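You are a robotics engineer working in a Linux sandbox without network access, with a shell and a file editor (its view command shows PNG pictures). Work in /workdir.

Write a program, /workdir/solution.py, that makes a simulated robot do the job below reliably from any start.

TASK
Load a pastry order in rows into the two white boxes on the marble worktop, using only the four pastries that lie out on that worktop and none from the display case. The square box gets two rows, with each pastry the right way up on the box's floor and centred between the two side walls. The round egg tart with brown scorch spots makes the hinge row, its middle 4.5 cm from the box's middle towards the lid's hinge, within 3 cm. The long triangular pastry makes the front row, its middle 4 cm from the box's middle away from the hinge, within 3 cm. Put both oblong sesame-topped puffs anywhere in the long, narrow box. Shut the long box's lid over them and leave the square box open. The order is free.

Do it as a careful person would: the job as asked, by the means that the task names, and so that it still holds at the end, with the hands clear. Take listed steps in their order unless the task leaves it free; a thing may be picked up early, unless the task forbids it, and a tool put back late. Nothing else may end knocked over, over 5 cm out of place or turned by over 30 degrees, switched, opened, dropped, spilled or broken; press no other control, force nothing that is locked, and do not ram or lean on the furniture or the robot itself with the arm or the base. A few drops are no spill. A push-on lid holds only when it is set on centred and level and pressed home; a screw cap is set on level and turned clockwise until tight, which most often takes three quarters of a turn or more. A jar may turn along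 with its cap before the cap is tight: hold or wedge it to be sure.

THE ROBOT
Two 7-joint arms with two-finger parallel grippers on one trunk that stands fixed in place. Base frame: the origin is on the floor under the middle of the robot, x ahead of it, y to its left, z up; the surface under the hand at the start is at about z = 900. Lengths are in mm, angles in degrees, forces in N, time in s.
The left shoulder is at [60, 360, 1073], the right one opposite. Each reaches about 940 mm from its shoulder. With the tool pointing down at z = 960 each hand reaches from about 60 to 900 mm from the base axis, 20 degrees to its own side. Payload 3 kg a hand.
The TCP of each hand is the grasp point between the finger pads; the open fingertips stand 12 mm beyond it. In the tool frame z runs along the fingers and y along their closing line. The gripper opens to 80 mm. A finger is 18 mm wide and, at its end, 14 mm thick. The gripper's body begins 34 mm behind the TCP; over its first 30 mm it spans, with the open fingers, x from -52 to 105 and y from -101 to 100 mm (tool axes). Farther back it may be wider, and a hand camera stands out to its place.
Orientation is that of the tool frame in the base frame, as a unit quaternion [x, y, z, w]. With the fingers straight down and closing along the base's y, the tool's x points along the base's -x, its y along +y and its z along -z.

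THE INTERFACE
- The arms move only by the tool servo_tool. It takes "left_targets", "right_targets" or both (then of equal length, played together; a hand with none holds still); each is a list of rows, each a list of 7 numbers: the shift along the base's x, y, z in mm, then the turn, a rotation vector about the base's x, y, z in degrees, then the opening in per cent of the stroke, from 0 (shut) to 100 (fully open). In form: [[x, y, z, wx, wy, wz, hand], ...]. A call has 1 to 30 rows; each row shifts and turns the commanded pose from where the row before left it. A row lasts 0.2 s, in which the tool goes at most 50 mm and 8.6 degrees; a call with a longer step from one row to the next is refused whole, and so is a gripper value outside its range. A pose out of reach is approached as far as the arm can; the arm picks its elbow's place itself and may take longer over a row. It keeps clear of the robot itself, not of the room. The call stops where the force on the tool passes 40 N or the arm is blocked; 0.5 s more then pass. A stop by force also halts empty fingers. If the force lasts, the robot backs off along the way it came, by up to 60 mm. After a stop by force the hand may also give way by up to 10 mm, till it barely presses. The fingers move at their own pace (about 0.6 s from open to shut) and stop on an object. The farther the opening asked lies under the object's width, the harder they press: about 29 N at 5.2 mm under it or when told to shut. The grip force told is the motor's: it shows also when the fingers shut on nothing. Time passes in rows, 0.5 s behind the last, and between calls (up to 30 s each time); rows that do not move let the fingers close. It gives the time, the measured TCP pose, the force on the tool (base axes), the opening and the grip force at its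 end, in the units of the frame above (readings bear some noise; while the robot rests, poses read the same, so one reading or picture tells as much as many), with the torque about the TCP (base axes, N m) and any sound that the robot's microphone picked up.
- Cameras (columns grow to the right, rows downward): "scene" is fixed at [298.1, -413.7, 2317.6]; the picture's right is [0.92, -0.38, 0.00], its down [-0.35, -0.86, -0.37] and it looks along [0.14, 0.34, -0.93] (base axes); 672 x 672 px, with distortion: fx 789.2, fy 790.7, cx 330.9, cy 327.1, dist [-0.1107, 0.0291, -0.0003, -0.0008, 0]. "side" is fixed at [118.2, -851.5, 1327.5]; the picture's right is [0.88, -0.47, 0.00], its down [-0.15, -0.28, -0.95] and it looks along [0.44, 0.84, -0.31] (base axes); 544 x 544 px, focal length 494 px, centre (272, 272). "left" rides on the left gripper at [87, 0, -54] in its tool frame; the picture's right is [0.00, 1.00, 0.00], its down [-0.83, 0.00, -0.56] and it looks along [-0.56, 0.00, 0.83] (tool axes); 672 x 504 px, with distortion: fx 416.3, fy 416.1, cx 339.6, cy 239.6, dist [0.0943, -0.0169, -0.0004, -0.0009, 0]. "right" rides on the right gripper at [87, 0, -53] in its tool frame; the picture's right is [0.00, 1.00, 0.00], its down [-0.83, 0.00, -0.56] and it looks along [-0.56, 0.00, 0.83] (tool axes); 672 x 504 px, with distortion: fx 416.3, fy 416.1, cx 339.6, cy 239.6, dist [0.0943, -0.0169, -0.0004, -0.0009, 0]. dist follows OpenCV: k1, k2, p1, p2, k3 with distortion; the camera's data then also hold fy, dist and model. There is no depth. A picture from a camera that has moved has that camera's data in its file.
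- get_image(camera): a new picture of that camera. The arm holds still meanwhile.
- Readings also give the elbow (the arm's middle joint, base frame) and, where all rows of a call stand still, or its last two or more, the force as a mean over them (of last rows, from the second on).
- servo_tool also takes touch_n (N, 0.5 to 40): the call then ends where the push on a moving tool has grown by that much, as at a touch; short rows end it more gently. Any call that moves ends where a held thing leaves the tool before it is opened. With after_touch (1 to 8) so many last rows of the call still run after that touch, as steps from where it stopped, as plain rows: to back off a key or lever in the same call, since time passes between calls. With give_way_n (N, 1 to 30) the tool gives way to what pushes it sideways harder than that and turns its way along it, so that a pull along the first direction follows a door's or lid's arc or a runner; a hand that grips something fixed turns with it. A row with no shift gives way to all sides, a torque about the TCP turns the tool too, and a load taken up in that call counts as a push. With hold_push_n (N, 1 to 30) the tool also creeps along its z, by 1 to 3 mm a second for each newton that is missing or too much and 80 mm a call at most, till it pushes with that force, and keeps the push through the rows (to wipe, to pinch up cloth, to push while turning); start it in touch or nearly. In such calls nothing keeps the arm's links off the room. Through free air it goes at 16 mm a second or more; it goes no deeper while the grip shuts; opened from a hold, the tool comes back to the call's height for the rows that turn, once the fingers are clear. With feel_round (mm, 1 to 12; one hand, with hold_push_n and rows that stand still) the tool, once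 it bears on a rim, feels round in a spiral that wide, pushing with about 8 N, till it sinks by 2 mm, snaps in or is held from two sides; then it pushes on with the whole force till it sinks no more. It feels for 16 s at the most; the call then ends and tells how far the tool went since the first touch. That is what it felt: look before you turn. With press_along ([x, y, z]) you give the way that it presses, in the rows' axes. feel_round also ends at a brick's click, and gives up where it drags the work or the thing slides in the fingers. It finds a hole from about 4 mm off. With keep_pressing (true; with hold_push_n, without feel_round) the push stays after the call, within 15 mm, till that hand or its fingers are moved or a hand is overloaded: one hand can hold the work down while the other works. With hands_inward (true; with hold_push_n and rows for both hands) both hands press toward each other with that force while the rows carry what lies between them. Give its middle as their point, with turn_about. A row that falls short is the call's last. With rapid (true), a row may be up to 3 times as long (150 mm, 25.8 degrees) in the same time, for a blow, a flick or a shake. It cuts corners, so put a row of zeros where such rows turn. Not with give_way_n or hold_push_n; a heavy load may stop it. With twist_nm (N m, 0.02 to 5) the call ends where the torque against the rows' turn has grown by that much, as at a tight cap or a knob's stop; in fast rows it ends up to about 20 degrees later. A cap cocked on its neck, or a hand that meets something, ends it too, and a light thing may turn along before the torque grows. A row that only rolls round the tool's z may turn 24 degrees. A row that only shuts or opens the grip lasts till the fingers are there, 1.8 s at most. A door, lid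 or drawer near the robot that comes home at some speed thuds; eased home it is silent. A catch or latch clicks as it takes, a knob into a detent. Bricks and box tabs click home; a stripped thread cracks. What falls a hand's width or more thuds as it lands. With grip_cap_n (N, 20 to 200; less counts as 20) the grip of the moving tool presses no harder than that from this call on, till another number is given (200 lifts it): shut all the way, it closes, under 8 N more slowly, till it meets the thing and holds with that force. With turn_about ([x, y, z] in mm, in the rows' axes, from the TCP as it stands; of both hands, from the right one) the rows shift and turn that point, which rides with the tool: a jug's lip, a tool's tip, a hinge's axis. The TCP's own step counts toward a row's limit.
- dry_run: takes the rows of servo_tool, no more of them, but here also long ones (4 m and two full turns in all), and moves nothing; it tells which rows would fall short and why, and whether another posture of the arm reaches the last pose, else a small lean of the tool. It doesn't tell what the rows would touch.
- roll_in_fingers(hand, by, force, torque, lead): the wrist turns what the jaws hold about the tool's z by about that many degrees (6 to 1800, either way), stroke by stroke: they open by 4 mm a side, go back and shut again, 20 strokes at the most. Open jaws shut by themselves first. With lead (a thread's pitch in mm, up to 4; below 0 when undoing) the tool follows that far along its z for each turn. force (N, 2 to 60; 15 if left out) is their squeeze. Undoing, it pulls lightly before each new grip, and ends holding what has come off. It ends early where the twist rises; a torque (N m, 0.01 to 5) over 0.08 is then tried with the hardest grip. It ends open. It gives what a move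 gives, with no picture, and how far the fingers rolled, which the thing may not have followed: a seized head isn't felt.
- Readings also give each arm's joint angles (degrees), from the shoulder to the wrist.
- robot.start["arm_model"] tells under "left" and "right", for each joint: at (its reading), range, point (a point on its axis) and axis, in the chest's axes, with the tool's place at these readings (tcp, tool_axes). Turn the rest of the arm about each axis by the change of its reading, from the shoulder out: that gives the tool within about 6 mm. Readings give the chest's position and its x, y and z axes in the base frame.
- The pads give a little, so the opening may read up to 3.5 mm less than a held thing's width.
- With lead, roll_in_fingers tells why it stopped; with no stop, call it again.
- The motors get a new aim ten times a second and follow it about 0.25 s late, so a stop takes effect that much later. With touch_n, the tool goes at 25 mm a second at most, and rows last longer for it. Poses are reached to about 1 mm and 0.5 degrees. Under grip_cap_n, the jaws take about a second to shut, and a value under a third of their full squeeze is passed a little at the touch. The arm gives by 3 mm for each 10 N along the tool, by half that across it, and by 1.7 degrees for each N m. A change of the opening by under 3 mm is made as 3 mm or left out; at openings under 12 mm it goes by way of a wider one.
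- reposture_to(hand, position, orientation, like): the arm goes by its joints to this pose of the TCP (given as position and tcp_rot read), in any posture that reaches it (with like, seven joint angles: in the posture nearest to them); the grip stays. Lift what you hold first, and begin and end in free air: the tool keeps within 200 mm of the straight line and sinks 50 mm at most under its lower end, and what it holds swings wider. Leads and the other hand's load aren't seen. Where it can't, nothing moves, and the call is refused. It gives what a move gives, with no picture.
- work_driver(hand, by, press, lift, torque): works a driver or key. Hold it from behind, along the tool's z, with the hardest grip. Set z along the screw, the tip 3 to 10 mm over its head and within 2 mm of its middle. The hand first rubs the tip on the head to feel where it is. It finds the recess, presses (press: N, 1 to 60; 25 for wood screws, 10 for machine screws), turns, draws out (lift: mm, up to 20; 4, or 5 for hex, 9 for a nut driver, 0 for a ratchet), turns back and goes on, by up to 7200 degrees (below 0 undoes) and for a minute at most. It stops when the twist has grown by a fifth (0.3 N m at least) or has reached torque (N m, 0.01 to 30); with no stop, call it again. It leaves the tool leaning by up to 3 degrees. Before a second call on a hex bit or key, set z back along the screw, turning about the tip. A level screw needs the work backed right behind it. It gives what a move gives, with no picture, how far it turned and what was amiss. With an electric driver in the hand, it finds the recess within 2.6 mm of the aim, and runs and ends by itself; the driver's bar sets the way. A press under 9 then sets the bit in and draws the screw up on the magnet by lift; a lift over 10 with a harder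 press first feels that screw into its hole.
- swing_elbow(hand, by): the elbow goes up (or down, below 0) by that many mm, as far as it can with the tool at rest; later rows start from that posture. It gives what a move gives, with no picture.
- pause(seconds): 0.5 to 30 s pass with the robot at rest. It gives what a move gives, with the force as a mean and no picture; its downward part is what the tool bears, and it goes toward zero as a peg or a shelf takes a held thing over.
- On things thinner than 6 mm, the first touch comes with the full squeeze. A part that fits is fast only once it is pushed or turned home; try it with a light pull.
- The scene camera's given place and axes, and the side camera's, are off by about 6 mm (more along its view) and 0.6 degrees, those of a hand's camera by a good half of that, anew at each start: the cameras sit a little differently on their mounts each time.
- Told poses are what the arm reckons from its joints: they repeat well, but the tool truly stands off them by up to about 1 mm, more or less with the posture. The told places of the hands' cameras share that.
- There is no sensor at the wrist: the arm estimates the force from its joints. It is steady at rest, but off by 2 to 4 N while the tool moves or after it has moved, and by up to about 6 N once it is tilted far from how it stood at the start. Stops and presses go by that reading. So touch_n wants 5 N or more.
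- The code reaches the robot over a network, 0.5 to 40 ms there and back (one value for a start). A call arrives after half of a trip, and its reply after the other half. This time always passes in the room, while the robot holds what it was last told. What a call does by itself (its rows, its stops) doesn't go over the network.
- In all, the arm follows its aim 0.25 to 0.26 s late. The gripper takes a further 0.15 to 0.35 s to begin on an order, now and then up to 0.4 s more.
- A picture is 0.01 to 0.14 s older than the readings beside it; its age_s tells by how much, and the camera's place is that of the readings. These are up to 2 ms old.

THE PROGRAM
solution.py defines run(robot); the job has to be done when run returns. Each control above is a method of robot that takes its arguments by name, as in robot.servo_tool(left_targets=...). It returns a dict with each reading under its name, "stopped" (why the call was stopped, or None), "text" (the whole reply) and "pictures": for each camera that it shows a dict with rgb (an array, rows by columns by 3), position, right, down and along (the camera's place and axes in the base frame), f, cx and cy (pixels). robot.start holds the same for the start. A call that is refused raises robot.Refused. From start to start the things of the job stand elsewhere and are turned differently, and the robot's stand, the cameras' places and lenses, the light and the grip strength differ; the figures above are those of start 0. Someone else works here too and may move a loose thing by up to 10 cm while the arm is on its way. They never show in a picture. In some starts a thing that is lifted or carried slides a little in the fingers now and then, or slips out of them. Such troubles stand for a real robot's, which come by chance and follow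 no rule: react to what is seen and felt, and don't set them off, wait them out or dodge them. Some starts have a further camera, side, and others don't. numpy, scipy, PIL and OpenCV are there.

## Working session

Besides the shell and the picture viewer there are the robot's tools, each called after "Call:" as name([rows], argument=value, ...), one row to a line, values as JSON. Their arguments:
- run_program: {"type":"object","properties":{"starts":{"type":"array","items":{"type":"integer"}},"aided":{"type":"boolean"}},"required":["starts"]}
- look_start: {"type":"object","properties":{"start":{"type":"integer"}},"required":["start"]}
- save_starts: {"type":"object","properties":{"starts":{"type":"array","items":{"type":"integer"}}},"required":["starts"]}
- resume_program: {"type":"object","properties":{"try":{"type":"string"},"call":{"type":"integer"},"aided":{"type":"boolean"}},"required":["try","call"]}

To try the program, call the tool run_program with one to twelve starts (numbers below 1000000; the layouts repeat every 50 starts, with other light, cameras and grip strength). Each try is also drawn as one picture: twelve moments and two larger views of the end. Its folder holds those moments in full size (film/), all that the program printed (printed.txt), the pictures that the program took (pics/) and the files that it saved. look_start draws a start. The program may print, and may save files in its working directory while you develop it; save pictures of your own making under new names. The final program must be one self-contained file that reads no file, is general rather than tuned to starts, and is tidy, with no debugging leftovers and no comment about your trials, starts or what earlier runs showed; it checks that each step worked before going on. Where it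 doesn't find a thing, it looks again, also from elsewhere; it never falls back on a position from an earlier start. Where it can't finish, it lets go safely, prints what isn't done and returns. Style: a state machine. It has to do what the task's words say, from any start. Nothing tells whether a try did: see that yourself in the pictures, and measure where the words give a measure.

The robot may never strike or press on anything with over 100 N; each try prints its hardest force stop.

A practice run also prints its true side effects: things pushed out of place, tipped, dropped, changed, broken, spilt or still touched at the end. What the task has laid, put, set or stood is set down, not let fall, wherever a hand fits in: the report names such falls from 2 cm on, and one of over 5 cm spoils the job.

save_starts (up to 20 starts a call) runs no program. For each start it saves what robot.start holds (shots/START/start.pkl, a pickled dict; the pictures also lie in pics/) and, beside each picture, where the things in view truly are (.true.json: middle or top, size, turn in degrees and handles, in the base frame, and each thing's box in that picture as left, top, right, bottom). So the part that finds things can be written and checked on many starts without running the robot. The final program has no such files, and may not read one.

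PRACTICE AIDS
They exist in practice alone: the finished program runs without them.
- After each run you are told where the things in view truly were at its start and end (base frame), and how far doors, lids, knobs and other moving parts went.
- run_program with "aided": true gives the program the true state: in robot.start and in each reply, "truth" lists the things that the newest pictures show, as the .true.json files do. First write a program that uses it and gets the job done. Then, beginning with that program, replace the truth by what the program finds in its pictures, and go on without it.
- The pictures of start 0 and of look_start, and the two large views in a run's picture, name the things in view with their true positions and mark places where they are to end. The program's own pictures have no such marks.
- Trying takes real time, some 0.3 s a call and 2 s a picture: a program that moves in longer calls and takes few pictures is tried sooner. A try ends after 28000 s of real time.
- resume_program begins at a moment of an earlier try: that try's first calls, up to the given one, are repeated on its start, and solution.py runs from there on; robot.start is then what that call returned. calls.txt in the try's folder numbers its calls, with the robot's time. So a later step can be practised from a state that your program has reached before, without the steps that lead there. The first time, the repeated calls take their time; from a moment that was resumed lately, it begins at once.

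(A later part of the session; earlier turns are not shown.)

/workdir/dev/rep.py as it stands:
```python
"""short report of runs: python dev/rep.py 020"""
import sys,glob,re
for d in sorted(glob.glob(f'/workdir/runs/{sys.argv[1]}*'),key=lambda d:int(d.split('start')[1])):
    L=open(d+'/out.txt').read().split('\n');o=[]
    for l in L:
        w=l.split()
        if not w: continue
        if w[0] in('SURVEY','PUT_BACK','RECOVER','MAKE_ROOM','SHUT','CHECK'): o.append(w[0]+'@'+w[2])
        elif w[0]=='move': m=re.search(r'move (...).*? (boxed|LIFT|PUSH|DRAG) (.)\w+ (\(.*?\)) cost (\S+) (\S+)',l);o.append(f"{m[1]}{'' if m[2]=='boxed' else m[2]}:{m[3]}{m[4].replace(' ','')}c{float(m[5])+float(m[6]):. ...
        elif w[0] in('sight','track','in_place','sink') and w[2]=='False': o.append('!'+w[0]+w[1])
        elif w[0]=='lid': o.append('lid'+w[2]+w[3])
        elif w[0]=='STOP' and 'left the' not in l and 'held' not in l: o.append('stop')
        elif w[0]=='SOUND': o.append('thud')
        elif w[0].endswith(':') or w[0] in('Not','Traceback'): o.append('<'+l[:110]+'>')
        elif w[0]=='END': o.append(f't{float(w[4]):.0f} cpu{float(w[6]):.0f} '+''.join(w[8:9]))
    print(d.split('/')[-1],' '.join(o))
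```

Call:
run_program(starts=[54,2,64,70,72,73,77,78,79,82,83,104], aided=true)

```text
start 54: the program ran to its end; ended at 736 s after 585 calls; force stops 0; side effects: none; picture: runs/055_start54/film.png
truly, at the start (base frame, mm): portuguese egg tart middle [537.0, 525.0, 915.0], turned -122.0 degrees; four-tart box top [624.0, 257.0, 901.0], turned 87.0 degrees; curry puff middle [476.0, 307.0, 918.0], turned -93.0 degrees; sesame pork puff middle [595.0, 102.0, 919.0], turned 91.0 degrees; long puff box top [624.0, -159.0, 901.0], turned 179.0 degrees; sesame pork puff middle [438.0, 10.0, 919.0], turned 112.0 degrees; long puff box lid middle [623.0, -216.0, 1008.0], turned to 98.0 degrees (shut 0.0, open 115.0); four-tart box lid middle [493.0, 264.0, 1038.0], turned to 115.0 degrees (shut 0.0, open 115.0); four-tart box middle [624.0, 257.0, 925.0], turned 87.0 degrees; long puff box middle [624.0, -159.0, 926.0], turned 179.0 degrees; tongs middle [588.0, -324.0, 915.0], turned -3.0 degrees
truly, at the end (base frame, mm): portuguese egg tart middle [576.0, 260.0, 919.0], turned 113.0 degrees; four-tart box top [624.0, 257.0, 901.0], turned 87.0 degrees; curry puff middle [659.0, 254.0, 922.0], turned -94.0 degrees; sesame pork puff middle [661.0, -162.0, 923.0], turned 89.0 degrees; sesame pork puff middle [587.0, -161.0, 923.0], turned 86.0 degrees; long puff box lid middle [625.0, -154.0, 952.0], turned to -0.0 degrees (shut 0.0, open 115.0)
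truly, parts that move: long puff box lid turns from 0 (shut) to 115 (open) degrees: 98 at the start, -0 to 98 on the way, -0 at the end; four-tart box lid turns from 0 (shut) to 115 (open) degrees: 115 at the start, 115 to 115 on the way, 115 at the end

start 2: the program ran to its end; ended at 590 s after 436 calls; force stops 0; side effects: none; picture: runs/055_start2/film.png
truly, at the start (base frame, mm): portuguese egg tart middle [644.0, 502.0, 915.0], turned 82.0 degrees; four-tart box top [664.0, 340.0, 901.0], turned -176.0 degrees; curry puff middle [479.0, 437.0, 918.0], turned -88.0 degrees; sesame pork puff middle [489.0, 169.0, 919.0], turned 143.0 degrees; long puff box top [707.0, 51.0, 901.0], turned 120.0 degrees; sesame pork puff middle [554.0, -131.0, 919.0], turned -52.0 degrees; long puff box lid middle [657.0, 22.0, 1008.0], turned to 98.0 degrees (shut 0.0, open 115.0); four-tart box lid middle [674.0, 209.0, 1038.0], turned to 115.0 degrees (shut 0.0, open 115.0); four-tart box middle [664.0, 340.0, 925.0], turned -176.0 degrees; long puff box middle [707.0, 51.0, 926.0], turned 120.0 degrees
truly, at the end (base frame, mm): portuguese egg tart middle [665.0, 328.0, 919.0], turned 54.0 degrees; four-tart box top [661.0, 374.0, 901.0], turned -175.0 degrees; curry puff middle [659.0, 413.0, 922.0], turned 5.0 degrees; sesame pork puff middle [609.0, 21.0, 918.0], turned 109.0 degrees; long puff box top [712.0, 54.0, 901.0], turned 117.0 degrees; sesame pork puff middle [726.0, 25.0, 923.0], turned -157.0 degrees; long puff box lid middle [660.0, 27.0, 1008.0], turned to 98.4 degrees (shut 0.0, open 115.0)
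truly, parts that move: long puff box lid turns from 0 (shut) to 115 (open) degrees: 98 at the start, 98 to 98.4 on the way, 98.4 at the end; four-tart box lid turns from 0 (shut) to 115 (open) degrees: 115 at the start, 115 to 115 on the way, 115 at the end

start 64: the program ran to its end; ended at 619 s after 493 calls; force stops 0; side effects: none; picture: runs/055_start64/film.png
truly, at the start (base frame, mm): portuguese egg tart middle [763.0, 402.0, 915.0], turned 177.0 degrees; four-tart box top [698.0, 138.0, 901.0], turned -6.0 degrees; curry puff middle [546.0, 481.0, 918.0], turned -93.0 degrees; sesame pork puff middle [491.0, -207.0, 919.0], turned 180.0 degrees; long puff box top [724.0, -200.0, 901.0], turned 43.0 degrees; sesame pork puff middle [548.0, -333.0, 919.0], turned -72.0 degrees; long puff box lid middle [685.0, -157.0, 1008.0], turned to 98.0 degrees (shut 0.0, open 115.0); four-tart box lid middle [712.0, 268.0, 1038.0], turned to 115.0 degrees (shut 0.0, open 115.0); four-tart box middle [698.0, 138.0, 925.0], turned -6.0 degrees; long puff box middle [724.0, -200.0, 926.0], turned 43.0 degrees; tongs middle [618.0, -454.0, 915.0], turned -3.0 degrees
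truly, at the end (base frame, mm): portuguese egg tart middle [702.0, 183.0, 919.0], turned 1.0 degrees; four-tart box top [698.0, 138.0, 901.0], turned -6.0 degrees; curry puff middle [700.0, 100.0, 922.0], turned -4.0 degrees; sesame pork puff middle [752.0, -172.0, 923.0], turned -47.0 degrees; long puff box top [724.0, -199.0, 901.0], turned 43.0 degrees; sesame pork puff middle [697.0, -224.0, 923.0], turned -49.0 degrees; long puff box lid middle [728.0, -203.0, 952.0], turned to -0.0 degrees (shut 0.0, open 115.0)
truly, parts that move: long puff box lid turns from 0 (shut) to 115 (open) degrees: 98 at the start, -0 to 98 on the way, -0 at the end; four-tart box lid turns from 0 (shut) to 115 (open) degrees: 115 at the start, 115 to 115 on the way, 115 at the end

start 70: the program ran to its end; ended at 584 s after 462 calls; force stops 0; side effects: none; picture: runs/055_start70/film.png
truly, at the start (base frame, mm): portuguese egg tart middle [579.0, 453.0, 915.0], turned 98.0 degrees; four-tart box top [573.0, 180.0, 901.0], turned 91.0 degrees; curry puff middle [420.0, 431.0, 918.0], turned -95.0 degrees; sesame pork puff middle [422.0, -26.0, 919.0], turned -153.0 degrees; long puff box top [621.0, -87.0, 901.0], turned -45.0 degrees; sesame pork puff middle [376.0, -229.0, 919.0], turned -2.0 degrees; long puff box lid middle [662.0, -47.0, 1008.0], turned to 98.0 degrees (shut 0.0, open 115.0); four-tart box lid middle [442.0, 177.0, 1038.0], turned to 115.0 degrees (shut 0.0, open 115.0); four-tart box middle [573.0, 180.0, 925.0], turned 91.0 degrees; long puff box middle [621.0, -87.0, 926.0], turned -45.0 degrees; tongs middle [525.0, -363.0, 915.0], turned -5.0 degrees
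truly, at the end (base frame, mm): portuguese egg tart middle [527.0, 180.0, 919.0], turned -56.0 degrees; four-tart box top [573.0, 180.0, 901.0], turned 91.0 degrees; curry puff middle [606.0, 179.0, 922.0], turned -89.0 degrees; sesame pork puff middle [650.0, -114.0, 923.0], turned -134.0 degrees; sesame pork puff middle [597.0, -61.0, 923.0], turned -136.0 degrees; long puff box lid middle [618.0, -91.0, 952.0], turned to -0.0 degrees (shut 0.0, open 115.0)
truly, parts that move: long puff box lid turns from 0 (shut) to 115 (open) degrees: 98 at the start, -0 to 98 on the way, -0 at the end; four-tart box lid turns from 0 (shut) to 115 (open) degrees: 115 at the start, 115 to 115 on the way, 115 at the end

start 72: the program ran to its end; ended at 611 s after 497 calls; force stops 0; side effects: none; picture: runs/055_start72/film.png
truly, at the start (base frame, mm): portuguese egg tart middle [618.0, 450.0, 915.0], turned 24.0 degrees; four-tart box top [560.0, 87.0, 901.0], turned 13.0 degrees; curry puff middle [417.0, 488.0, 918.0], turned -86.0 degrees; sesame pork puff middle [508.0, -115.0, 919.0], turned 29.0 degrees; long puff box top [620.0, -288.0, 901.0], turned -86.0 degrees; sesame pork puff middle [471.0, -216.0, 919.0], turned 12.0 degrees; long puff box lid middle [677.0, -283.0, 1008.0], turned to 98.0 degrees (shut 0.0, open 115.0); four-tart box lid middle [530.0, 215.0, 1038.0], turned to 115.0 degrees (shut 0.0, open 115.0); four-tart box middle [560.0, 87.0, 925.0], turned 13.0 degrees; long puff box middle [620.0, -288.0, 926.0], turned -86.0 degrees; tongs middle [591.0, -516.0, 915.0], turned 4.0 degrees
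truly, at the end (base frame, mm): portuguese egg tart middle [552.0, 126.0, 919.0], turned -55.0 degrees; four-tart box top [560.0, 87.0, 901.0], turned 13.0 degrees; curry puff middle [568.0, 48.0, 922.0], turned -166.0 degrees; sesame pork puff middle [616.0, -251.0, 923.0], turned 5.0 degrees; sesame pork puff middle [621.0, -325.0, 923.0], turned 3.0 degrees; long puff box lid middle [614.0, -288.0, 952.0], turned to -0.0 degrees (shut 0.0, open 115.0)
truly, parts that move: long puff box lid turns from 0 (shut) to 115 (open) degrees: 98 at the start, -0 to 98 on the way, -0 at the end; four-tart box lid turns from 0 (shut) to 115 (open) degrees: 115 at the start, 115 to 115 on the way, 115 at the end

start 73: the program ran to its end; ended at 615 s after 481 calls; force stops 0; side effects: none; picture: runs/055_start73/film.png
truly, at the start (base frame, mm): portuguese egg tart middle [444.0, 165.0, 915.0], turned 177.0 degrees; four-tart box top [590.0, -2.0, 901.0], turned -64.0 degrees; curry puff middle [470.0, 332.0, 918.0], turned -88.0 degrees; sesame pork puff middle [419.0, -229.0, 919.0], turned 94.0 degrees; long puff box top [631.0, -218.0, 901.0], turned 22.0 degrees; sesame pork puff middle [448.0, -384.0, 919.0], turned 140.0 degrees; long puff box lid middle [610.0, -165.0, 1008.0], turned to 98.0 degrees (shut 0.0, open 115.0); four-tart box lid middle [707.0, 56.0, 1038.0], turned to 115.0 degrees (shut 0.0, open 115.0); tongs middle [613.0, -515.0, 915.0], turned 2.0 degrees; long puff box middle [631.0, -218.0, 926.0], turned 22.0 degrees; four-tart box middle [590.0, -2.0, 925.0], turned -64.0 degrees; tea bag sachet middle [681.0, 442.0, 910.0], turned -88.0 degrees; tea bag sachet middle [756.0, 445.0, 910.0], turned -87.0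 degrees
truly, at the end (base frame, mm): portuguese egg tart middle [629.0, 17.0, 919.0], turned 127.0 degrees; four-tart box top [590.0, -2.0, 901.0], turned -64.0 degrees; curry puff middle [558.0, -24.0, 922.0], turned -60.0 degrees; sesame pork puff middle [597.0, -233.0, 923.0], turned 113.0 degrees; long puff box top [631.0, -218.0, 901.0], turned 22.0 degrees; sesame pork puff middle [668.0, -201.0, 923.0], turned -69.0 degrees; long puff box lid middle [633.0, -223.0, 952.0], turned to -0.0 degrees (shut 0.0, open 115.0)
truly, parts that move: long puff box lid turns from 0 (shut) to 115 (open) degrees: 98 at the start, -0 to 98 on the way, -0 at the end; four-tart box lid turns from 0 (shut) to 115 (open) degrees: 115 at the start, 115 to 115 on the way, 115 at the end

start 77: the program ran to its end; ended at 640 s after 501 calls; force stops 0; side effects: none; picture: runs/055_start77/film.png
truly, at the start (base frame, mm): portuguese egg tart middle [619.0, 319.0, 915.0], turned -61.0 degrees; four-tart box top [593.0, 155.0, 901.0], turned -88.0 degrees; curry puff middle [448.0, 537.0, 918.0], turned -88.0 degrees; sesame pork puff middle [568.0, -7.0, 919.0], turned -4.0 degrees; long puff box top [651.0, -189.0, 901.0], turned -36.0 degrees; sesame pork puff middle [472.0, -107.0, 919.0], turned -123.0 degrees; long puff box lid middle [685.0, -143.0, 1008.0], turned to 98.0 degrees (shut 0.0, open 115.0); four-tart box lid middle [724.0, 160.0, 1038.0], turned to 115.0 degrees (shut 0.0, open 115.0); long puff box middle [651.0, -189.0, 926.0], turned -36.0 degrees; four-tart box middle [593.0, 155.0, 925.0], turned -88.0 degrees; tongs middle [614.0, -470.0, 915.0], turned 2.0 degrees
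truly, at the end (base frame, mm): portuguese egg tart middle [641.0, 159.0, 919.0], turned 14.0 degrees; four-tart box top [593.0, 155.0, 901.0], turned -88.0 degrees; curry puff middle [556.0, 150.0, 922.0], turned -86.0 degrees; sesame pork puff middle [679.0, -211.0, 923.0], turned 55.0 degrees; sesame pork puff middle [620.0, -166.0, 923.0], turned 55.0 degrees; long puff box lid middle [648.0, -194.0, 952.0], turned to -0.0 degrees (shut 0.0, open 115.0)
truly, parts that move: long puff box lid turns from 0 (shut) to 115 (open) degrees: 98 at the start, -0 to 98 on the way, -0 at the end; four-tart box lid turns from 0 (shut) to 115 (open) degrees: 115 at the start, 115 to 115 on the way, 115 at the end

start 78: the program ran to its end; ended at 548 s after 447 calls; force stops 0; side effects: none; picture: runs/055_start78/film.png
truly, at the start (base frame, mm): portuguese egg tart middle [698.0, 382.0, 915.0], turned 18.0 degrees; four-tart box top [574.0, 13.0, 901.0], turned 57.0 degrees; curry puff middle [522.0, 267.0, 918.0], turned -97.0 degrees; sesame pork puff middle [364.0, -147.0, 919.0], turned -6.0 degrees; long puff box top [609.0, -244.0, 901.0], turned -25.0 degrees; sesame pork puff middle [426.0, -281.0, 919.0], turned 173.0 degrees; long puff box lid middle [633.0, -192.0, 1008.0], turned to 98.0 degrees (shut 0.0, open 115.0); four-tart box lid middle [465.0, 84.0, 1038.0], turned to 115.0 degrees (shut 0.0, open 115.0); four-tart box middle [574.0, 13.0, 925.0], turned 57.0 degrees; long puff box middle [609.0, -244.0, 926.0], turned -25.0 degrees; tongs middle [500.0, -464.0, 915.0], turned -7.0 degrees
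truly, at the end (base frame, mm): portuguese egg tart middle [537.0, 38.0, 919.0], turned -131.0 degrees; four-tart box top [575.0, 13.0, 901.0], turned 57.0 degrees; curry puff middle [609.0, -8.0, 922.0], turned -123.0 degrees; sesame pork puff middle [575.0, -226.0, 923.0], turned -114.0 degrees; long puff box top [609.0, -243.0, 901.0], turned -25.0 degrees; sesame pork puff middle [642.0, -257.0, 923.0], turned -117.0 degrees; long puff box lid middle [607.0, -248.0, 952.0], turned to -0.0 degrees (shut 0.0, open 115.0)
truly, parts that move: long puff box lid turns from 0 (shut) to 115 (open) degrees: 98 at the start, -0 to 98 on the way, -0 at the end; four-tart box lid turns from 0 (shut) to 115 (open) degrees: 115 at the start, 115 to 115 on the way, 115 at the end

start 79: the program ran to its end; ended at 806 s after 620 calls; force stops 0; side effects: none; picture: runs/055_start79/film.png
truly, at the start (base frame, mm): portuguese egg tart middle [481.0, 488.0, 915.0], turned 172.0 degrees; four-tart box top [601.0, 221.0, 901.0], turned -72.0 degrees; curry puff middle [433.0, 238.0, 918.0], turned -88.0 degrees; sesame pork puff middle [545.0, 49.0, 919.0], turned 29.0 degrees; long puff box top [661.0, -199.0, 901.0], turned 58.0 degrees; sesame pork puff middle [503.0, -225.0, 919.0], turned -27.0 degrees; long puff box lid middle [612.0, -169.0, 1008.0], turned to 98.0 degrees (shut 0.0, open 115.0); four-tart box lid middle [725.0, 261.0, 1038.0], turned to 115.0 degrees (shut 0.0, open 115.0); four-tart box middle [601.0, 221.0, 925.0], turned -72.0 degrees; long puff box middle [661.0, -199.0, 926.0], turned 58.0 degrees; tongs middle [620.0, -390.0, 915.0], turned 2.0 degrees
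truly, at the end (base frame, mm): portuguese egg tart middle [642.0, 235.0, 919.0], turned -139.0 degrees; four-tart box top [601.0, 221.0, 901.0], turned -72.0 degrees; curry puff middle [567.0, 206.0, 922.0], turned -68.0 degrees; sesame pork puff middle [641.0, -228.0, 923.0], turned -33.0 degrees; long puff box top [660.0, -199.0, 901.0], turned 57.0 degrees; sesame pork puff middle [680.0, -170.0, 923.0], turned 145.0 degrees; long puff box lid middle [665.0, -202.0, 952.0], turned to -0.0 degrees (shut 0.0, open 115.0)
truly, parts that move: long puff box lid turns from 0 (shut) to 115 (open) degrees: 98 at the start, -0 to 98 on the way, -0 at the end; four-tart box lid turns from 0 (shut) to 115 (open) degrees: 115 at the start, 115 to 115 on the way, 115 at the end

start 82: the program ran to its end; ended at 697 s after 553 calls; force stops 2, the hardest at 40 N; side effects: none; picture: runs/055_start82/film.png
truly, at the start (base frame, mm): portuguese egg tart middle [655.0, 447.0, 915.0], turned -80.0 degrees; four-tart box top [600.0, 264.0, 901.0], turned -10.0 degrees; curry puff middle [495.0, 469.0, 918.0], turned -91.0 degrees; sesame pork puff middle [420.0, 151.0, 919.0], turned -36.0 degrees; long puff box top [625.0, -36.0, 901.0], turned 110.0 degrees; sesame pork puff middle [491.0, -156.0, 919.0], turned 111.0 degrees; long puff box lid middle [571.0, -56.0, 1008.0], turned to 98.0 degrees (shut 0.0, open 115.0); four-tart box lid middle [621.0, 393.0, 1038.0], turned to 115.0 degrees (shut 0.0, open 115.0); long puff box middle [625.0, -36.0, 926.0], turned 110.0 degrees; four-tart box middle [600.0, 264.0, 925.0], turned -10.0 degrees; tongs middle [566.0, -304.0, 915.0], turned -1.0 degrees
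truly, at the end (base frame, mm): portuguese egg tart middle [604.0, 308.0, 919.0], turned 30.0 degrees; four-tart box top [600.0, 264.0, 901.0], turned -10.0 degrees; curry puff middle [592.0, 225.0, 922.0], turned 171.0 degrees; sesame pork puff middle [639.0, -71.0, 923.0], turned -159.0 degrees; sesame pork puff middle [614.0, 1.0, 923.0], turned -164.0 degrees; long puff box lid middle [631.0, -34.0, 952.0], turned to -0.0 degrees (shut 0.0, open 115.0)
truly, parts that move: long puff box lid turns from 0 (shut) to 115 (open) degrees: 98 at the start, -0 to 98 on the way, -0 at the end; four-tart box lid turns from 0 (shut) to 115 (open) degrees: 115 at the start, 115 to 115 on the way, 115 at the end

start 83: the program ran to its end; ended at 592 s after 460 calls; force stops 0; side effects: none; picture: runs/055_start83/film.png
truly, at the start (base frame, mm): portuguese egg tart middle [639.0, 479.0, 915.0], turned -128.0 degrees; four-tart box top [568.0, 79.0, 901.0], turned 105.0 degrees; curry puff middle [416.0, 370.0, 918.0], turned -89.0 degrees; sesame pork puff middle [415.0, -228.0, 919.0], turned 36.0 degrees; long puff box top [598.0, -207.0, 901.0], turned -24.0 degrees; sesame pork puff middle [472.0, -434.0, 919.0], turned 16.0 degrees; long puff box lid middle [622.0, -155.0, 1008.0], turned to 98.0 degrees (shut 0.0, open 115.0); four-tart box lid middle [442.0, 45.0, 1038.0], turned to 115.0 degrees (shut 0.0, open 115.0); long puff box middle [598.0, -207.0, 926.0], turned -24.0 degrees; four-tart box middle [568.0, 79.0, 925.0], turned 105.0 degrees; tongs middle [557.0, -542.0, 915.0], turned 1.0 degrees
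truly, at the end (base frame, mm): portuguese egg tart middle [524.0, 66.0, 919.0], turned 106.0 degrees; four-tart box top [568.0, 79.0, 901.0], turned 105.0 degrees; curry puff middle [605.0, 88.0, 922.0], turned -75.0 degrees; sesame pork puff middle [631.0, -223.0, 923.0], turned 67.0 degrees; long puff box top [598.0, -207.0, 901.0], turned -24.0 degrees; sesame pork puff middle [564.0, -193.0, 923.0], turned 65.0 degrees; long puff box lid middle [596.0, -212.0, 952.0], turned to -0.0 degrees (shut 0.0, open 115.0)
truly, parts that move: long puff box lid turns from 0 (shut) to 115 (open) degrees: 98 at the start, -0 to 98 on the way, -0 at the end; four-tart box lid turns from 0 (shut) to 115 (open) degrees: 115 at the start, 115 to 115 on the way, 115 at the end

start 104: the program ran to its end; ended at 778 s after 627 calls; force stops 0; side effects: none; picture: runs/055_start104/film.png
truly, at the start (base frame, mm): portuguese egg tart middle [537.0, 525.0, 915.0], turned -122.0 degrees; four-tart box top [624.0, 257.0, 901.0], turned 87.0 degrees; curry puff middle [476.0, 307.0, 918.0], turned -93.0 degrees; sesame pork puff middle [595.0, 102.0, 919.0], turned 91.0 degrees; long puff box top [624.0, -159.0, 901.0], turned 179.0 degrees; sesame pork puff middle [438.0, 10.0, 919.0], turned 112.0 degrees; long puff box lid middle [623.0, -216.0, 1008.0], turned to 98.0 degrees (shut 0.0, open 115.0); four-tart box lid middle [493.0, 264.0, 1038.0], turned to 115.0 degrees (shut 0.0, open 115.0); long puff box middle [624.0, -159.0, 926.0], turned 179.0 degrees; four-tart box middle [624.0, 257.0, 925.0], turned 87.0 degrees; tongs middle [588.0, -324.0, 915.0], turned -3.0 degrees
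truly, at the end (base frame, mm): portuguese egg tart middle [580.0, 259.0, 919.0], turned 113.0 degrees; four-tart box top [624.0, 257.0, 901.0], turned 87.0 degrees; curry puff middle [662.0, 253.0, 922.0], turned -94.0 degrees; sesame pork puff middle [661.0, -164.0, 923.0], turned 89.0 degrees; sesame pork puff middle [588.0, -160.0, 923.0], turned 85.0 degrees; long puff box lid middle [625.0, -156.0, 952.0], turned to -0.0 degrees (shut 0.0, open 115.0)
truly, parts that move: long puff box lid turns from 0 (shut) to 115 (open) degrees: 98 at the start, -0 to 98 on the way, -0 at the end; four-tart box lid turns from 0 (shut) to 115 (open) degrees: 115 at the start, 115 to 115 on the way, 115 at the end
```

```bash
cd /workdir && python dev/rep.py 055; dev/lg 055_start2 40 440 x | head -120
```

```text
055_start2 SURVEY@0 ses:l(-13,0)c8 tri:l(0,0)c6 triPUSH:l(-9,0)c5 egg:l(-13,0)c5 MAKE_ROOM@325 ses:l(-13,0)c9 thud PUT_BACK@398 CHECK@409 <Not done: 1 sesame puff not in its place.> <Not done: the long box's lid is not shut.> t590 cpu121 291
055_start54 SURVEY@0 ses:l(-13,0)c8 sesLIFT:r(0,0)c1 ses:l(-13,0)c8 SHUT@311 thud lid1[-0.0] triDRAG:l(-33,0)c11 tri:l(0,0)c6 triPUSH:l(25,0)c12 egg:l(-13,0)c5 CHECK@568 t736 cpu102 273
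055_start64 SURVEY@0 ses:r(-13,0)c8 ses:r(-13,0)c8 SHUT@256 thud lid0[-0.0] tri:l(0,0)c6 triPUSH:l(0,0)c1 egg:l(-18,0)c7 CHECK@475 t619 cpu80 297
055_start70 SURVEY@0 ses:r(-13,0)c8 ses:r(-13,0)c8 SHUT@235 lid1[-0.0] tri:l(-5,0)c7 triPUSH:l(25,0)c12 egg:l(-18,0)c7 CHECK@444 t584 cpu78 275
055_start72 SURVEY@0 ses:r(-13,0)c8 ses:r(-18,0)c10 SHUT@236 thud lid1[-0.0] tri:l(0,0)c6 triPUSH:r(0,0)c0 egg:l(25,0)c11 CHECK@479 t611 cpu76 278
055_start73 SURVEY@0 ses:r(-13,0)c8 ses:r(-18,0)c8 SHUT@239 thud lid1[-0.0] tri:l(0,0)c6 triPUSH:r(0,0)c0 egg:r(-5,0)c2 CHECK@462 t615 cpu79 283
055_start77 SURVEY@0 ses:r(-18,5)c12 ses:l(-13,0)c9 ses:l(-18,0)c9 ses:r(-13,0)c15 SHUT@287 thud lid1[-0.0] tri:l(0,0)c6 triPUSH:l(0,0)c0 egg:l(-5,0)c2 CHECK@484 t640 cpu101 286
055_start78 SURVEY@0 ses:r(-13,0)c8 ses:r(-18,0)c8 SHUT@228 thud lid1[-0.0] tri:l(0,0)c6 triPUSH:l(-9,0)c7 egg:l(-13,0)c5 CHECK@426 t548 cpu76 283
055_start79 SURVEY@0 ses:r(-13,0)c8 ses:r(-13,0)c8 sesDRAG:l(0,0)c4 ses:r(-18,0)c9 SHUT@325 thud lid1[-0.0] triDRAG:l(0,0)c3 tri:r(0,0)c6 triPUSH:l(0,0)c0 egg:l(-5,0)c2 CHECK@599 t806 cpu128 285
055_start82 SURVEY@0 ses:l(-13,0)c8 ses:r(-18,5)c11 SHUT@272 thud lid1[-0.0] tri:l(-5,0)c7 triPUSH:l(0,0)c1 eggDRAG:l(-33,0)c10 stop stop egg:l(-5,0)c2 CHECK@536 t697 cpu103 281
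055_start83 SURVEY@0 ses:r(-13,0)c8 ses:r(-13,0)c8 SHUT@240 thud lid1[-0.0] tri:r(-9,0)c9 triPUSH:r(-13,0)c16 egg:l(-18,0)c7 CHECK@442 t592 cpu74 288
055_start104 SURVEY@0 ses:l(-13,0)c8 sesLIFT:r(0,0)c1 ses:l(-13,0)c8 SHUT@309 thud lid1[-0.0] triDRAG:l(-33,0)c10 triDRAG:l(-25,0)c7 tri:l(0,0)c6 triPUSH:l(-13,0)c12 egg:l(-13,0)c5 CHECK@610 t778 cpu113 273
MEASURE call 64 t=94
 box #81 square box 0.56 [664.1 338.8 184.4] lid 115 changed [-0.2 -1.3 0. ] err [ 0.1 -1.2 0.4] z 901 tilt 0 [115.0]
 box #103 long box 0.55 [706.4 51.7 119.9] lid 98 changed [-1.1 0.5 0.1] err [-0.6 0.7 -0.1] z 901 tilt 0 [98.0]
 found [('egg', [644.0, 503.0, 1.0]), ('ses', [486.0, 172.0, 142.0]), ('ses', [554.0, -131.0, 131.0]), ('tri', [478.0, 437.0, 272.0])] [array([664.1, 338.8, 184.4]), arra
CHOOSE call 103 t=162
 move sesame puff boxed left (-13, 0) cost 0.2 7.9 [ 554.4 -131. 130.9] -> [724.8 19.7 209.9] cpu 13
APPROACH call 103 t=162
 sight #121 ses True 0.97 [ 555.1 -132. 128.4] err [ 1.1 -1. 0.4] z 919 tilt 0
 sight #123 ses True 1.20 [ 555.4 -132.3 128.1] err [ 1.4 -1.3 0.1] z 919 tilt 0
GRIP call 124 t=210
 pinch 2.12 gap 42.8
CARRY call 148 t=232
 track #150 True 0.97 z 936 tilt 0 err [ 1.7 -1.3 0.9] z 936 tilt 0
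 track #152 True 0.93 z 990 tilt 1 err [ 0.8 -1.4 0.6] z 990 tilt 0
 track #155 True 0.89 z 1099 tilt 1 err [ 1.7 -0.9 1. ] z 1099 tilt 0
 track #158 True 0.87 z 1099 tilt 1 err [ 0.8 -0.9 0.6] z 1099 tilt 0
 track #161 True 0.89 z 1100 tilt 1 err [ 1.4 -1.1 1.4] z 1099 tilt 0
 track #164 True 0.92 z 1100 tilt 1 err [ 1.1 -1.3 1. ] z 1099 tilt 0
 track #167 True 0.91 z 1058 tilt 1 err [ 0.1 -0.7 0.9] z 1057 tilt 0
SET_DOWN call 170 t=255
 track #171 True 0.60 z 1014 tilt 2 err [ 0.1 -2.2 3.7] z 1012 tilt 5
 in_place #171 True 0.51 [-0.4 0. 0. ] err [-1. 0.7 -0.1] z 901 tilt 0
 track #174 True 0.72 z 958 tilt 3 err [ 0.2 -3.5 5.1] z 957 tilt 5
RELEASE call 176 t=261
LOCATE call 180 t=266
 in_place #187 True 0.62 [0.4 0.2 0.2] err [-0.6 0.9 0.1] z 901 tilt 0
 sight #187 ses True 0.92 [723.2 24.5 205.6] err [-0.8 0.5 0.6] z 923 tilt 0
CHOOSE call 187 t=273
 move triangular pastry boxed left (0, 0) cost 0.4 5.3 [477.6 437.2 271.8] -> [662.5 359.8 184.4] cpu 5
APPROACH call 187 t=273
 sight #197 tri True 0.78 [478.5 436.7 271.4] err [-0.5 -0.3 -0.6] z 918 tilt 0
 sight #199 tri True 0.84 [478.8 436.5 271.6] err [-0.2 -0.5 -0.4] z 918 tilt 0
GRIP call 200 t=293
 pinch 3.58 gap 66.0
CARRY call 224 t=315
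 track #226 True 0.96 z 936 tilt 0 err [ 2.8 0.2 -1.4] z 936 tilt 0
 track #228 True 0.91 z 990 tilt 0 err [ 3.2 0.7 -1.4] z 990 tilt 0
 track #231 True 0.92 z 993 tilt 0 err [ 2.7 1. -1.2] z 993 tilt 0
 track #234 True 0.86 z 1001 tilt 1 err [ 1.6 2.2 -1.2] z 1001 tilt 0
SET_DOWN call 236 t=327
 track #237 True 0.83 z 1012 tilt 1 err [ 0. 3.1 -1.6] z 1012 tilt 0
 in_place #237 True 0.48 [ 0.3 0.9 -0.4] err [ 0.4 -0.3 0. ] z 901 tilt 0
 track #240 True 0.86 z 957 tilt 1 err [-0.4 3.6 -1.6] z 956 tilt 1
RELEASE call 242 t=334
LOCATE call 246 t=339
 in_place #251 True 0.44 [ 0.2 -0.4 0.4] err [ 0.6 -0.7 0.5] z 901 tilt 0
 sight #251 tri True 0.79 [663.6 359.3 5.4] err [ 0.6 -0.7 -0.6] z 922 tilt 0
CHOOSE call 251 t=344
 move triangular pastry PUSH left (-9, 0) cost 2.6 2.8 [663.6 359.3 5.4] -> [661.4 381.2 4.5] cpu 4
APPROACH call 251 t=344
 sight #257 tri True 0.48 [663.5 361.2 5.6] err [ 0.5 1.2 -0.4] z 922 tilt 0
 sight #259 tri True 0.35 [663.9 361.1 5.2] err [ 0.9 1.1 -0.8] z 922 tilt 0
SLIDE call 260 t=358
RELEASE call 263 t=362
LOCATE call 265 t=365
 in_place #271 True 0.54 [-0.6 0.1 -0. ] err [ 0. -0.6 0.4] z 901 tilt 0
 sight #271 tri True 0.83 [661.6 378.4 5. ] err [0.6 0.4 0. ] z 922 tilt 0
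CHOOSE call 271 t=371
 move egg tart boxed left (-13, 0) cost 0.1 4.6 [643.7 503.4 1.3] -> [667.5 294.5 274.4] cpu 5
APPROACH call 271 t=371
 sight #275 egg True 0.98 [643.7 503.1 1.3] err [-0.3 1.1 0. ] z 915 tilt 0
 sight #277 egg True 0.89 [643.9 502.8 1.3] err [-0.1 0.8 0. ] z 915 tilt 0
GRIP call 278 t=384
 pinch 2.04 gap 65.6
CARRY call 301 t=404
 track #303 True 0.96 z 930 tilt 0 err [-0.2 1.3 0. ] z 930 tilt 0
 track #305 True 0.90 z 984 tilt 0 err [-0.2 0.8 0. ] z 984 tilt 0
 track #308 True 0.92 z 996 tilt 0 err [0.4 0.5 0. ] z 996 tilt 0
SET_DOWN call 310 t=414
 track #311 True 0.92 z 1007 tilt 0 err [0. 1.4 0. ] z 1007 tilt 0
 in_place #311 True 0.42 [0.2 1.1 0.1] err [0.2 0.5 0.6] z 901 tilt 0
 track #314 True 0.91 z 952 tilt 0 err [-0.2 1.2 0. ] z 952 tilt 0
RELEASE call 316 t=421
LOCATE call 320 t=426
 in_place #325 True 0.50 [ 0. -0.2 0.1] err [0.2 0.3 0.6] z 901 tilt 0
 sight #325 egg True 0.71 [667.4 294. 274.6] err [0.4 1. 0. ] z 919 tilt 0
CHOOSE call 325 t=431
MAKE_ROOM call 325 t=431
 box #346 square box 0.50 [661.5 373.9 184.6] lid 115 changed [ 0. 0.6 -0.1] err [ 0.5 -0.1 -0.4] z 901 tilt 0 [115.0]
CHOOSE call 346 t=466
 move sesame puff boxed left (-13, 0) cost 0.2 8.7 [486.5 172. 141.6] -> [687.8 83.9 210.1] cpu 3
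APPROACH call 346 t=466
 sight #357 ses True 0.99 [487.8 170.7 143.1] err [-1.2 1.7 0.1] z 919 tilt 0
 sight #359 ses True 1.03 [488.2 170.1 143.1] err [-0.8 1.1 0.1] z 919 tilt 0
GRIP call 360 t=484
 pinch 2.22 gap 42.8
CARRY call 383 t=505
 track #385 True 0.98 z 935 tilt 1 err [-0.9 1.3 0.1] z 935 tilt 0
 track #387 True 0.94 z 988 tilt 1 err [-0.4 1.7 0.2] z 988 tilt 0
 track #391 True 0.82 z 1005 tilt 1 err [0.8 2.2 0.2] z 1004 tilt 0
 pinch 0.06 gap 42.2
PUT_BACK call 398 t=520
 pinch 0.04 gap 42.2
RELEASE call 402 t=524
LOCATE call 404 t=526
 sight #409 ses True 0.75 [610.5 19.5 106.9] err [ 1.5 -1.5 -2.1] z 918 tilt 170
CHOOSE call 409 t=531
CHECK call 409 t=531
 box #429 square box 0.51 [661.6 373.5 184.6] lid 115 changed [ 0.1 -0.4 0. ] err [ 0.6 -0.5 -0.4] z 901 tilt 0 [115.0]
 sight #429 egg True 0.91 [665. 328.7 274.6] err [0. 0.7 0. ] z 919 tilt 0
 sight #429 tri True 0.85 [659.2 413.5 5.1] err [0.2 0.5 0.1] z 922 tilt 0
FINISH call 429 t=579
Not done: 1 sesame puff not in its place.
Not done: the long box's lid is not shut.
END calls 436 t 589.8 cpu 121.287401209 MB 291
```

View /workdir/runs/055_start2/film.png

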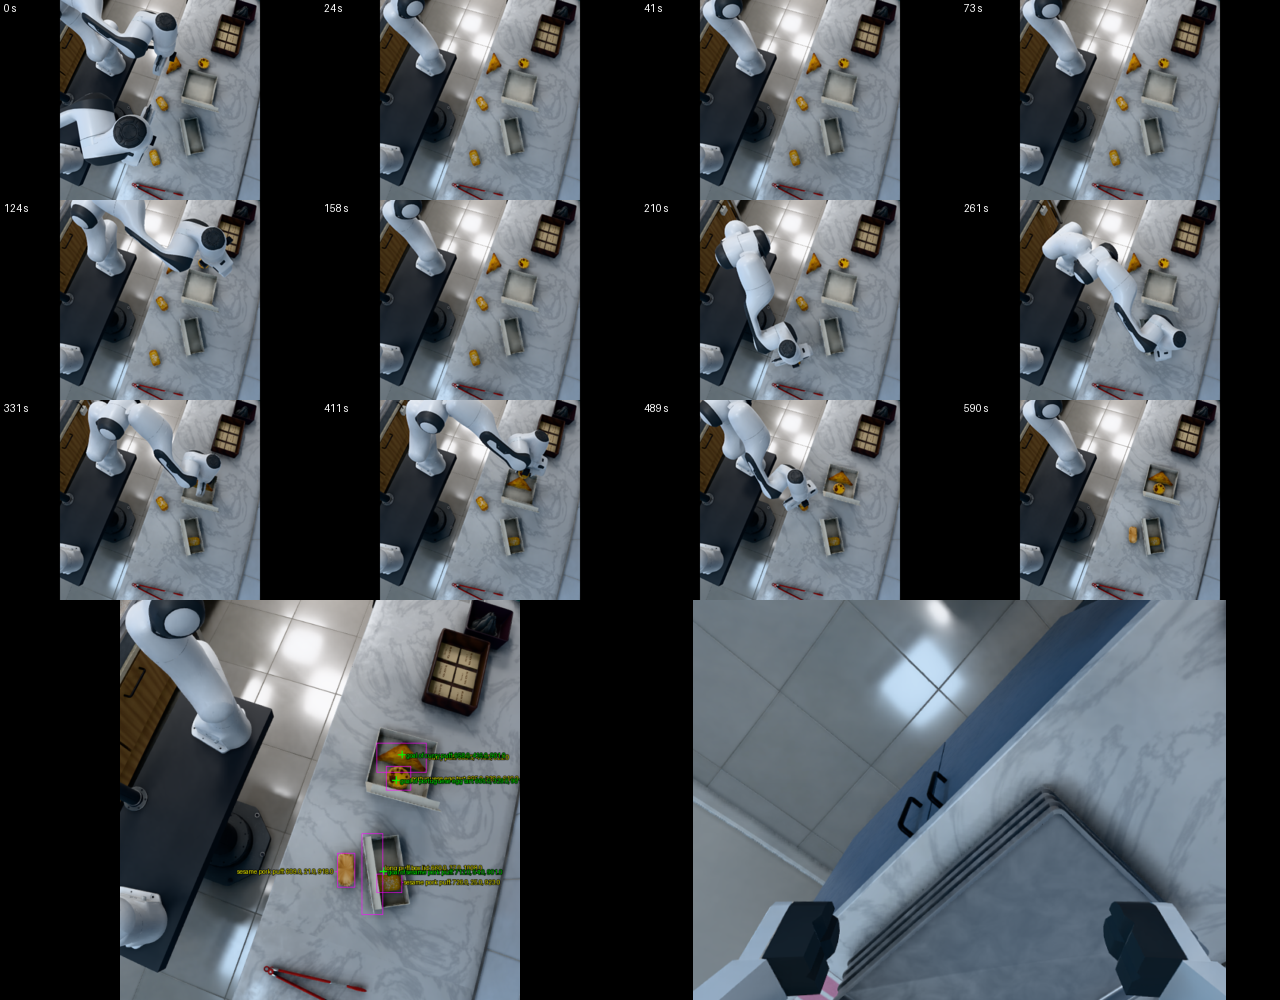

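```bash
cd /workdir && dev/lg 055_start2 380 410; dev/lg 055_start82 425 470 | head -50
```

```text
CARRY call 383 t=505
 >384 l [488, 170, 936, -37, -13, 0] off 0.6 0.4 el 1 F [-0.7 -1.6 -2.2] gap 42.8 sq 1.8
 track #385 True 0.98 z 935 tilt 1 err [-0.9 1.3 0.1] z 935 tilt 0
 >386 l [481, 176, 989, -37, -13, 0] off 0.5 0.4 el 2 F [ 1. -1. -1.6] gap 42.8 sq 1.9
 track #387 True 0.94 z 988 tilt 1 err [-0.4 1.7 0.2] z 988 tilt 0
 ~390 l [481, 29, 1005, -93, -13, 0] n 2 top 1005 off 0.7 0.1 4s gap 42.8 sq 1.8
 track #391 True 0.82 z 1005 tilt 1 err [0.8 2.2 0.2] z 1004 tilt 0
 SOUND ['heard: thud']
 ~393 l [536, 29, 1100, -93, -13, 0] n 1 top 1100 off 0.3 0.1 3s gap 42.2 sq 0.0
 pinch 0.06 gap 42.2
PUT_BACK call 398 t=520
 pinch 0.04 gap 42.2
RELEASE call 402 t=524
LOCATE call 404 t=526
 ~406 l [516, 41, 1034, -120, 5, 0] n 1 top 1034 off 0.3 0.1 2s gap 52.0 sq 0.0
 sight #409 ses True 0.75 [610.5 19.5 106.9] err [ 1.5 -1.5 -2.1] z 918 tilt 170
CHOOSE call 409 t=531
CHECK call 409 t=531
 ~425 l [464, 403, 1100, 5, 2, 0] n 2 top 1100 off 0.6 0.2 4s gap 80.0 sq 0.1
 ~430 l [554, 493, 1100, -80, -21, 0] n 4 top 1100 off 0.6 0.3 6s gap 80.0 sq 0.1
 ~434 l [667, 466, 1004, -122, -33, 0] n 3 top 1052 off 0.4 0.1 4s gap 80.0 sq 0.1
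 sight #437 egg True 0.92 [655.7 447.2 -2.3] err [0.7 0.2 0. ] z 915 tilt 0
 >438 l [656, 447, 970, -122, -33, 0] off 0.6 0.1 el 2 F [-1. -0.5 0.8] gap 23.8 sq 0.0
 sight #439 egg True 1.08 [655.8 447.3 -2.3] err [0.8 0.3 0. ] z 915 tilt 0
 >440 l [656, 447, 970, -122, -33, 0] off 0.5 0.1 el 3 F [-0.7 -0.7 0.9] gap 23.8 sq 0.0
SLIDE call 440 t=576
 >441 l [656, 447, 951, -122, -33, 0] off 0.6 0.2 el 2 F [ 1.6 -0.5 1.1] gap 23.8 sq 0.1
 STOP stopped in row 1 (left hand): the force on the tool passed its limit at 40 N (the readings
 STOP stopped (left hand): the force on the tool passed its limit at 40 N (the readings are from
 >468 l [493, 498, 938, -122, -33, 0] off 3.7 0.1 el 2 F [ 3.8 -1.8 7.2] gap 23.8 sq 1.0
 >469 l [494, 499, 941, -122, -33, 0] off 0.1 0.0 el 3 F [ 3.7 -2. 6.7] gap 23.8 sq 0.1
RELEASE call 469 t=606
 >470 l [494, 499, 971, -122, -33, 0] off 1.1 0.0 el 2 F [-0.3 -1.3 -0.1] gap 23.8 sq 0.1
```

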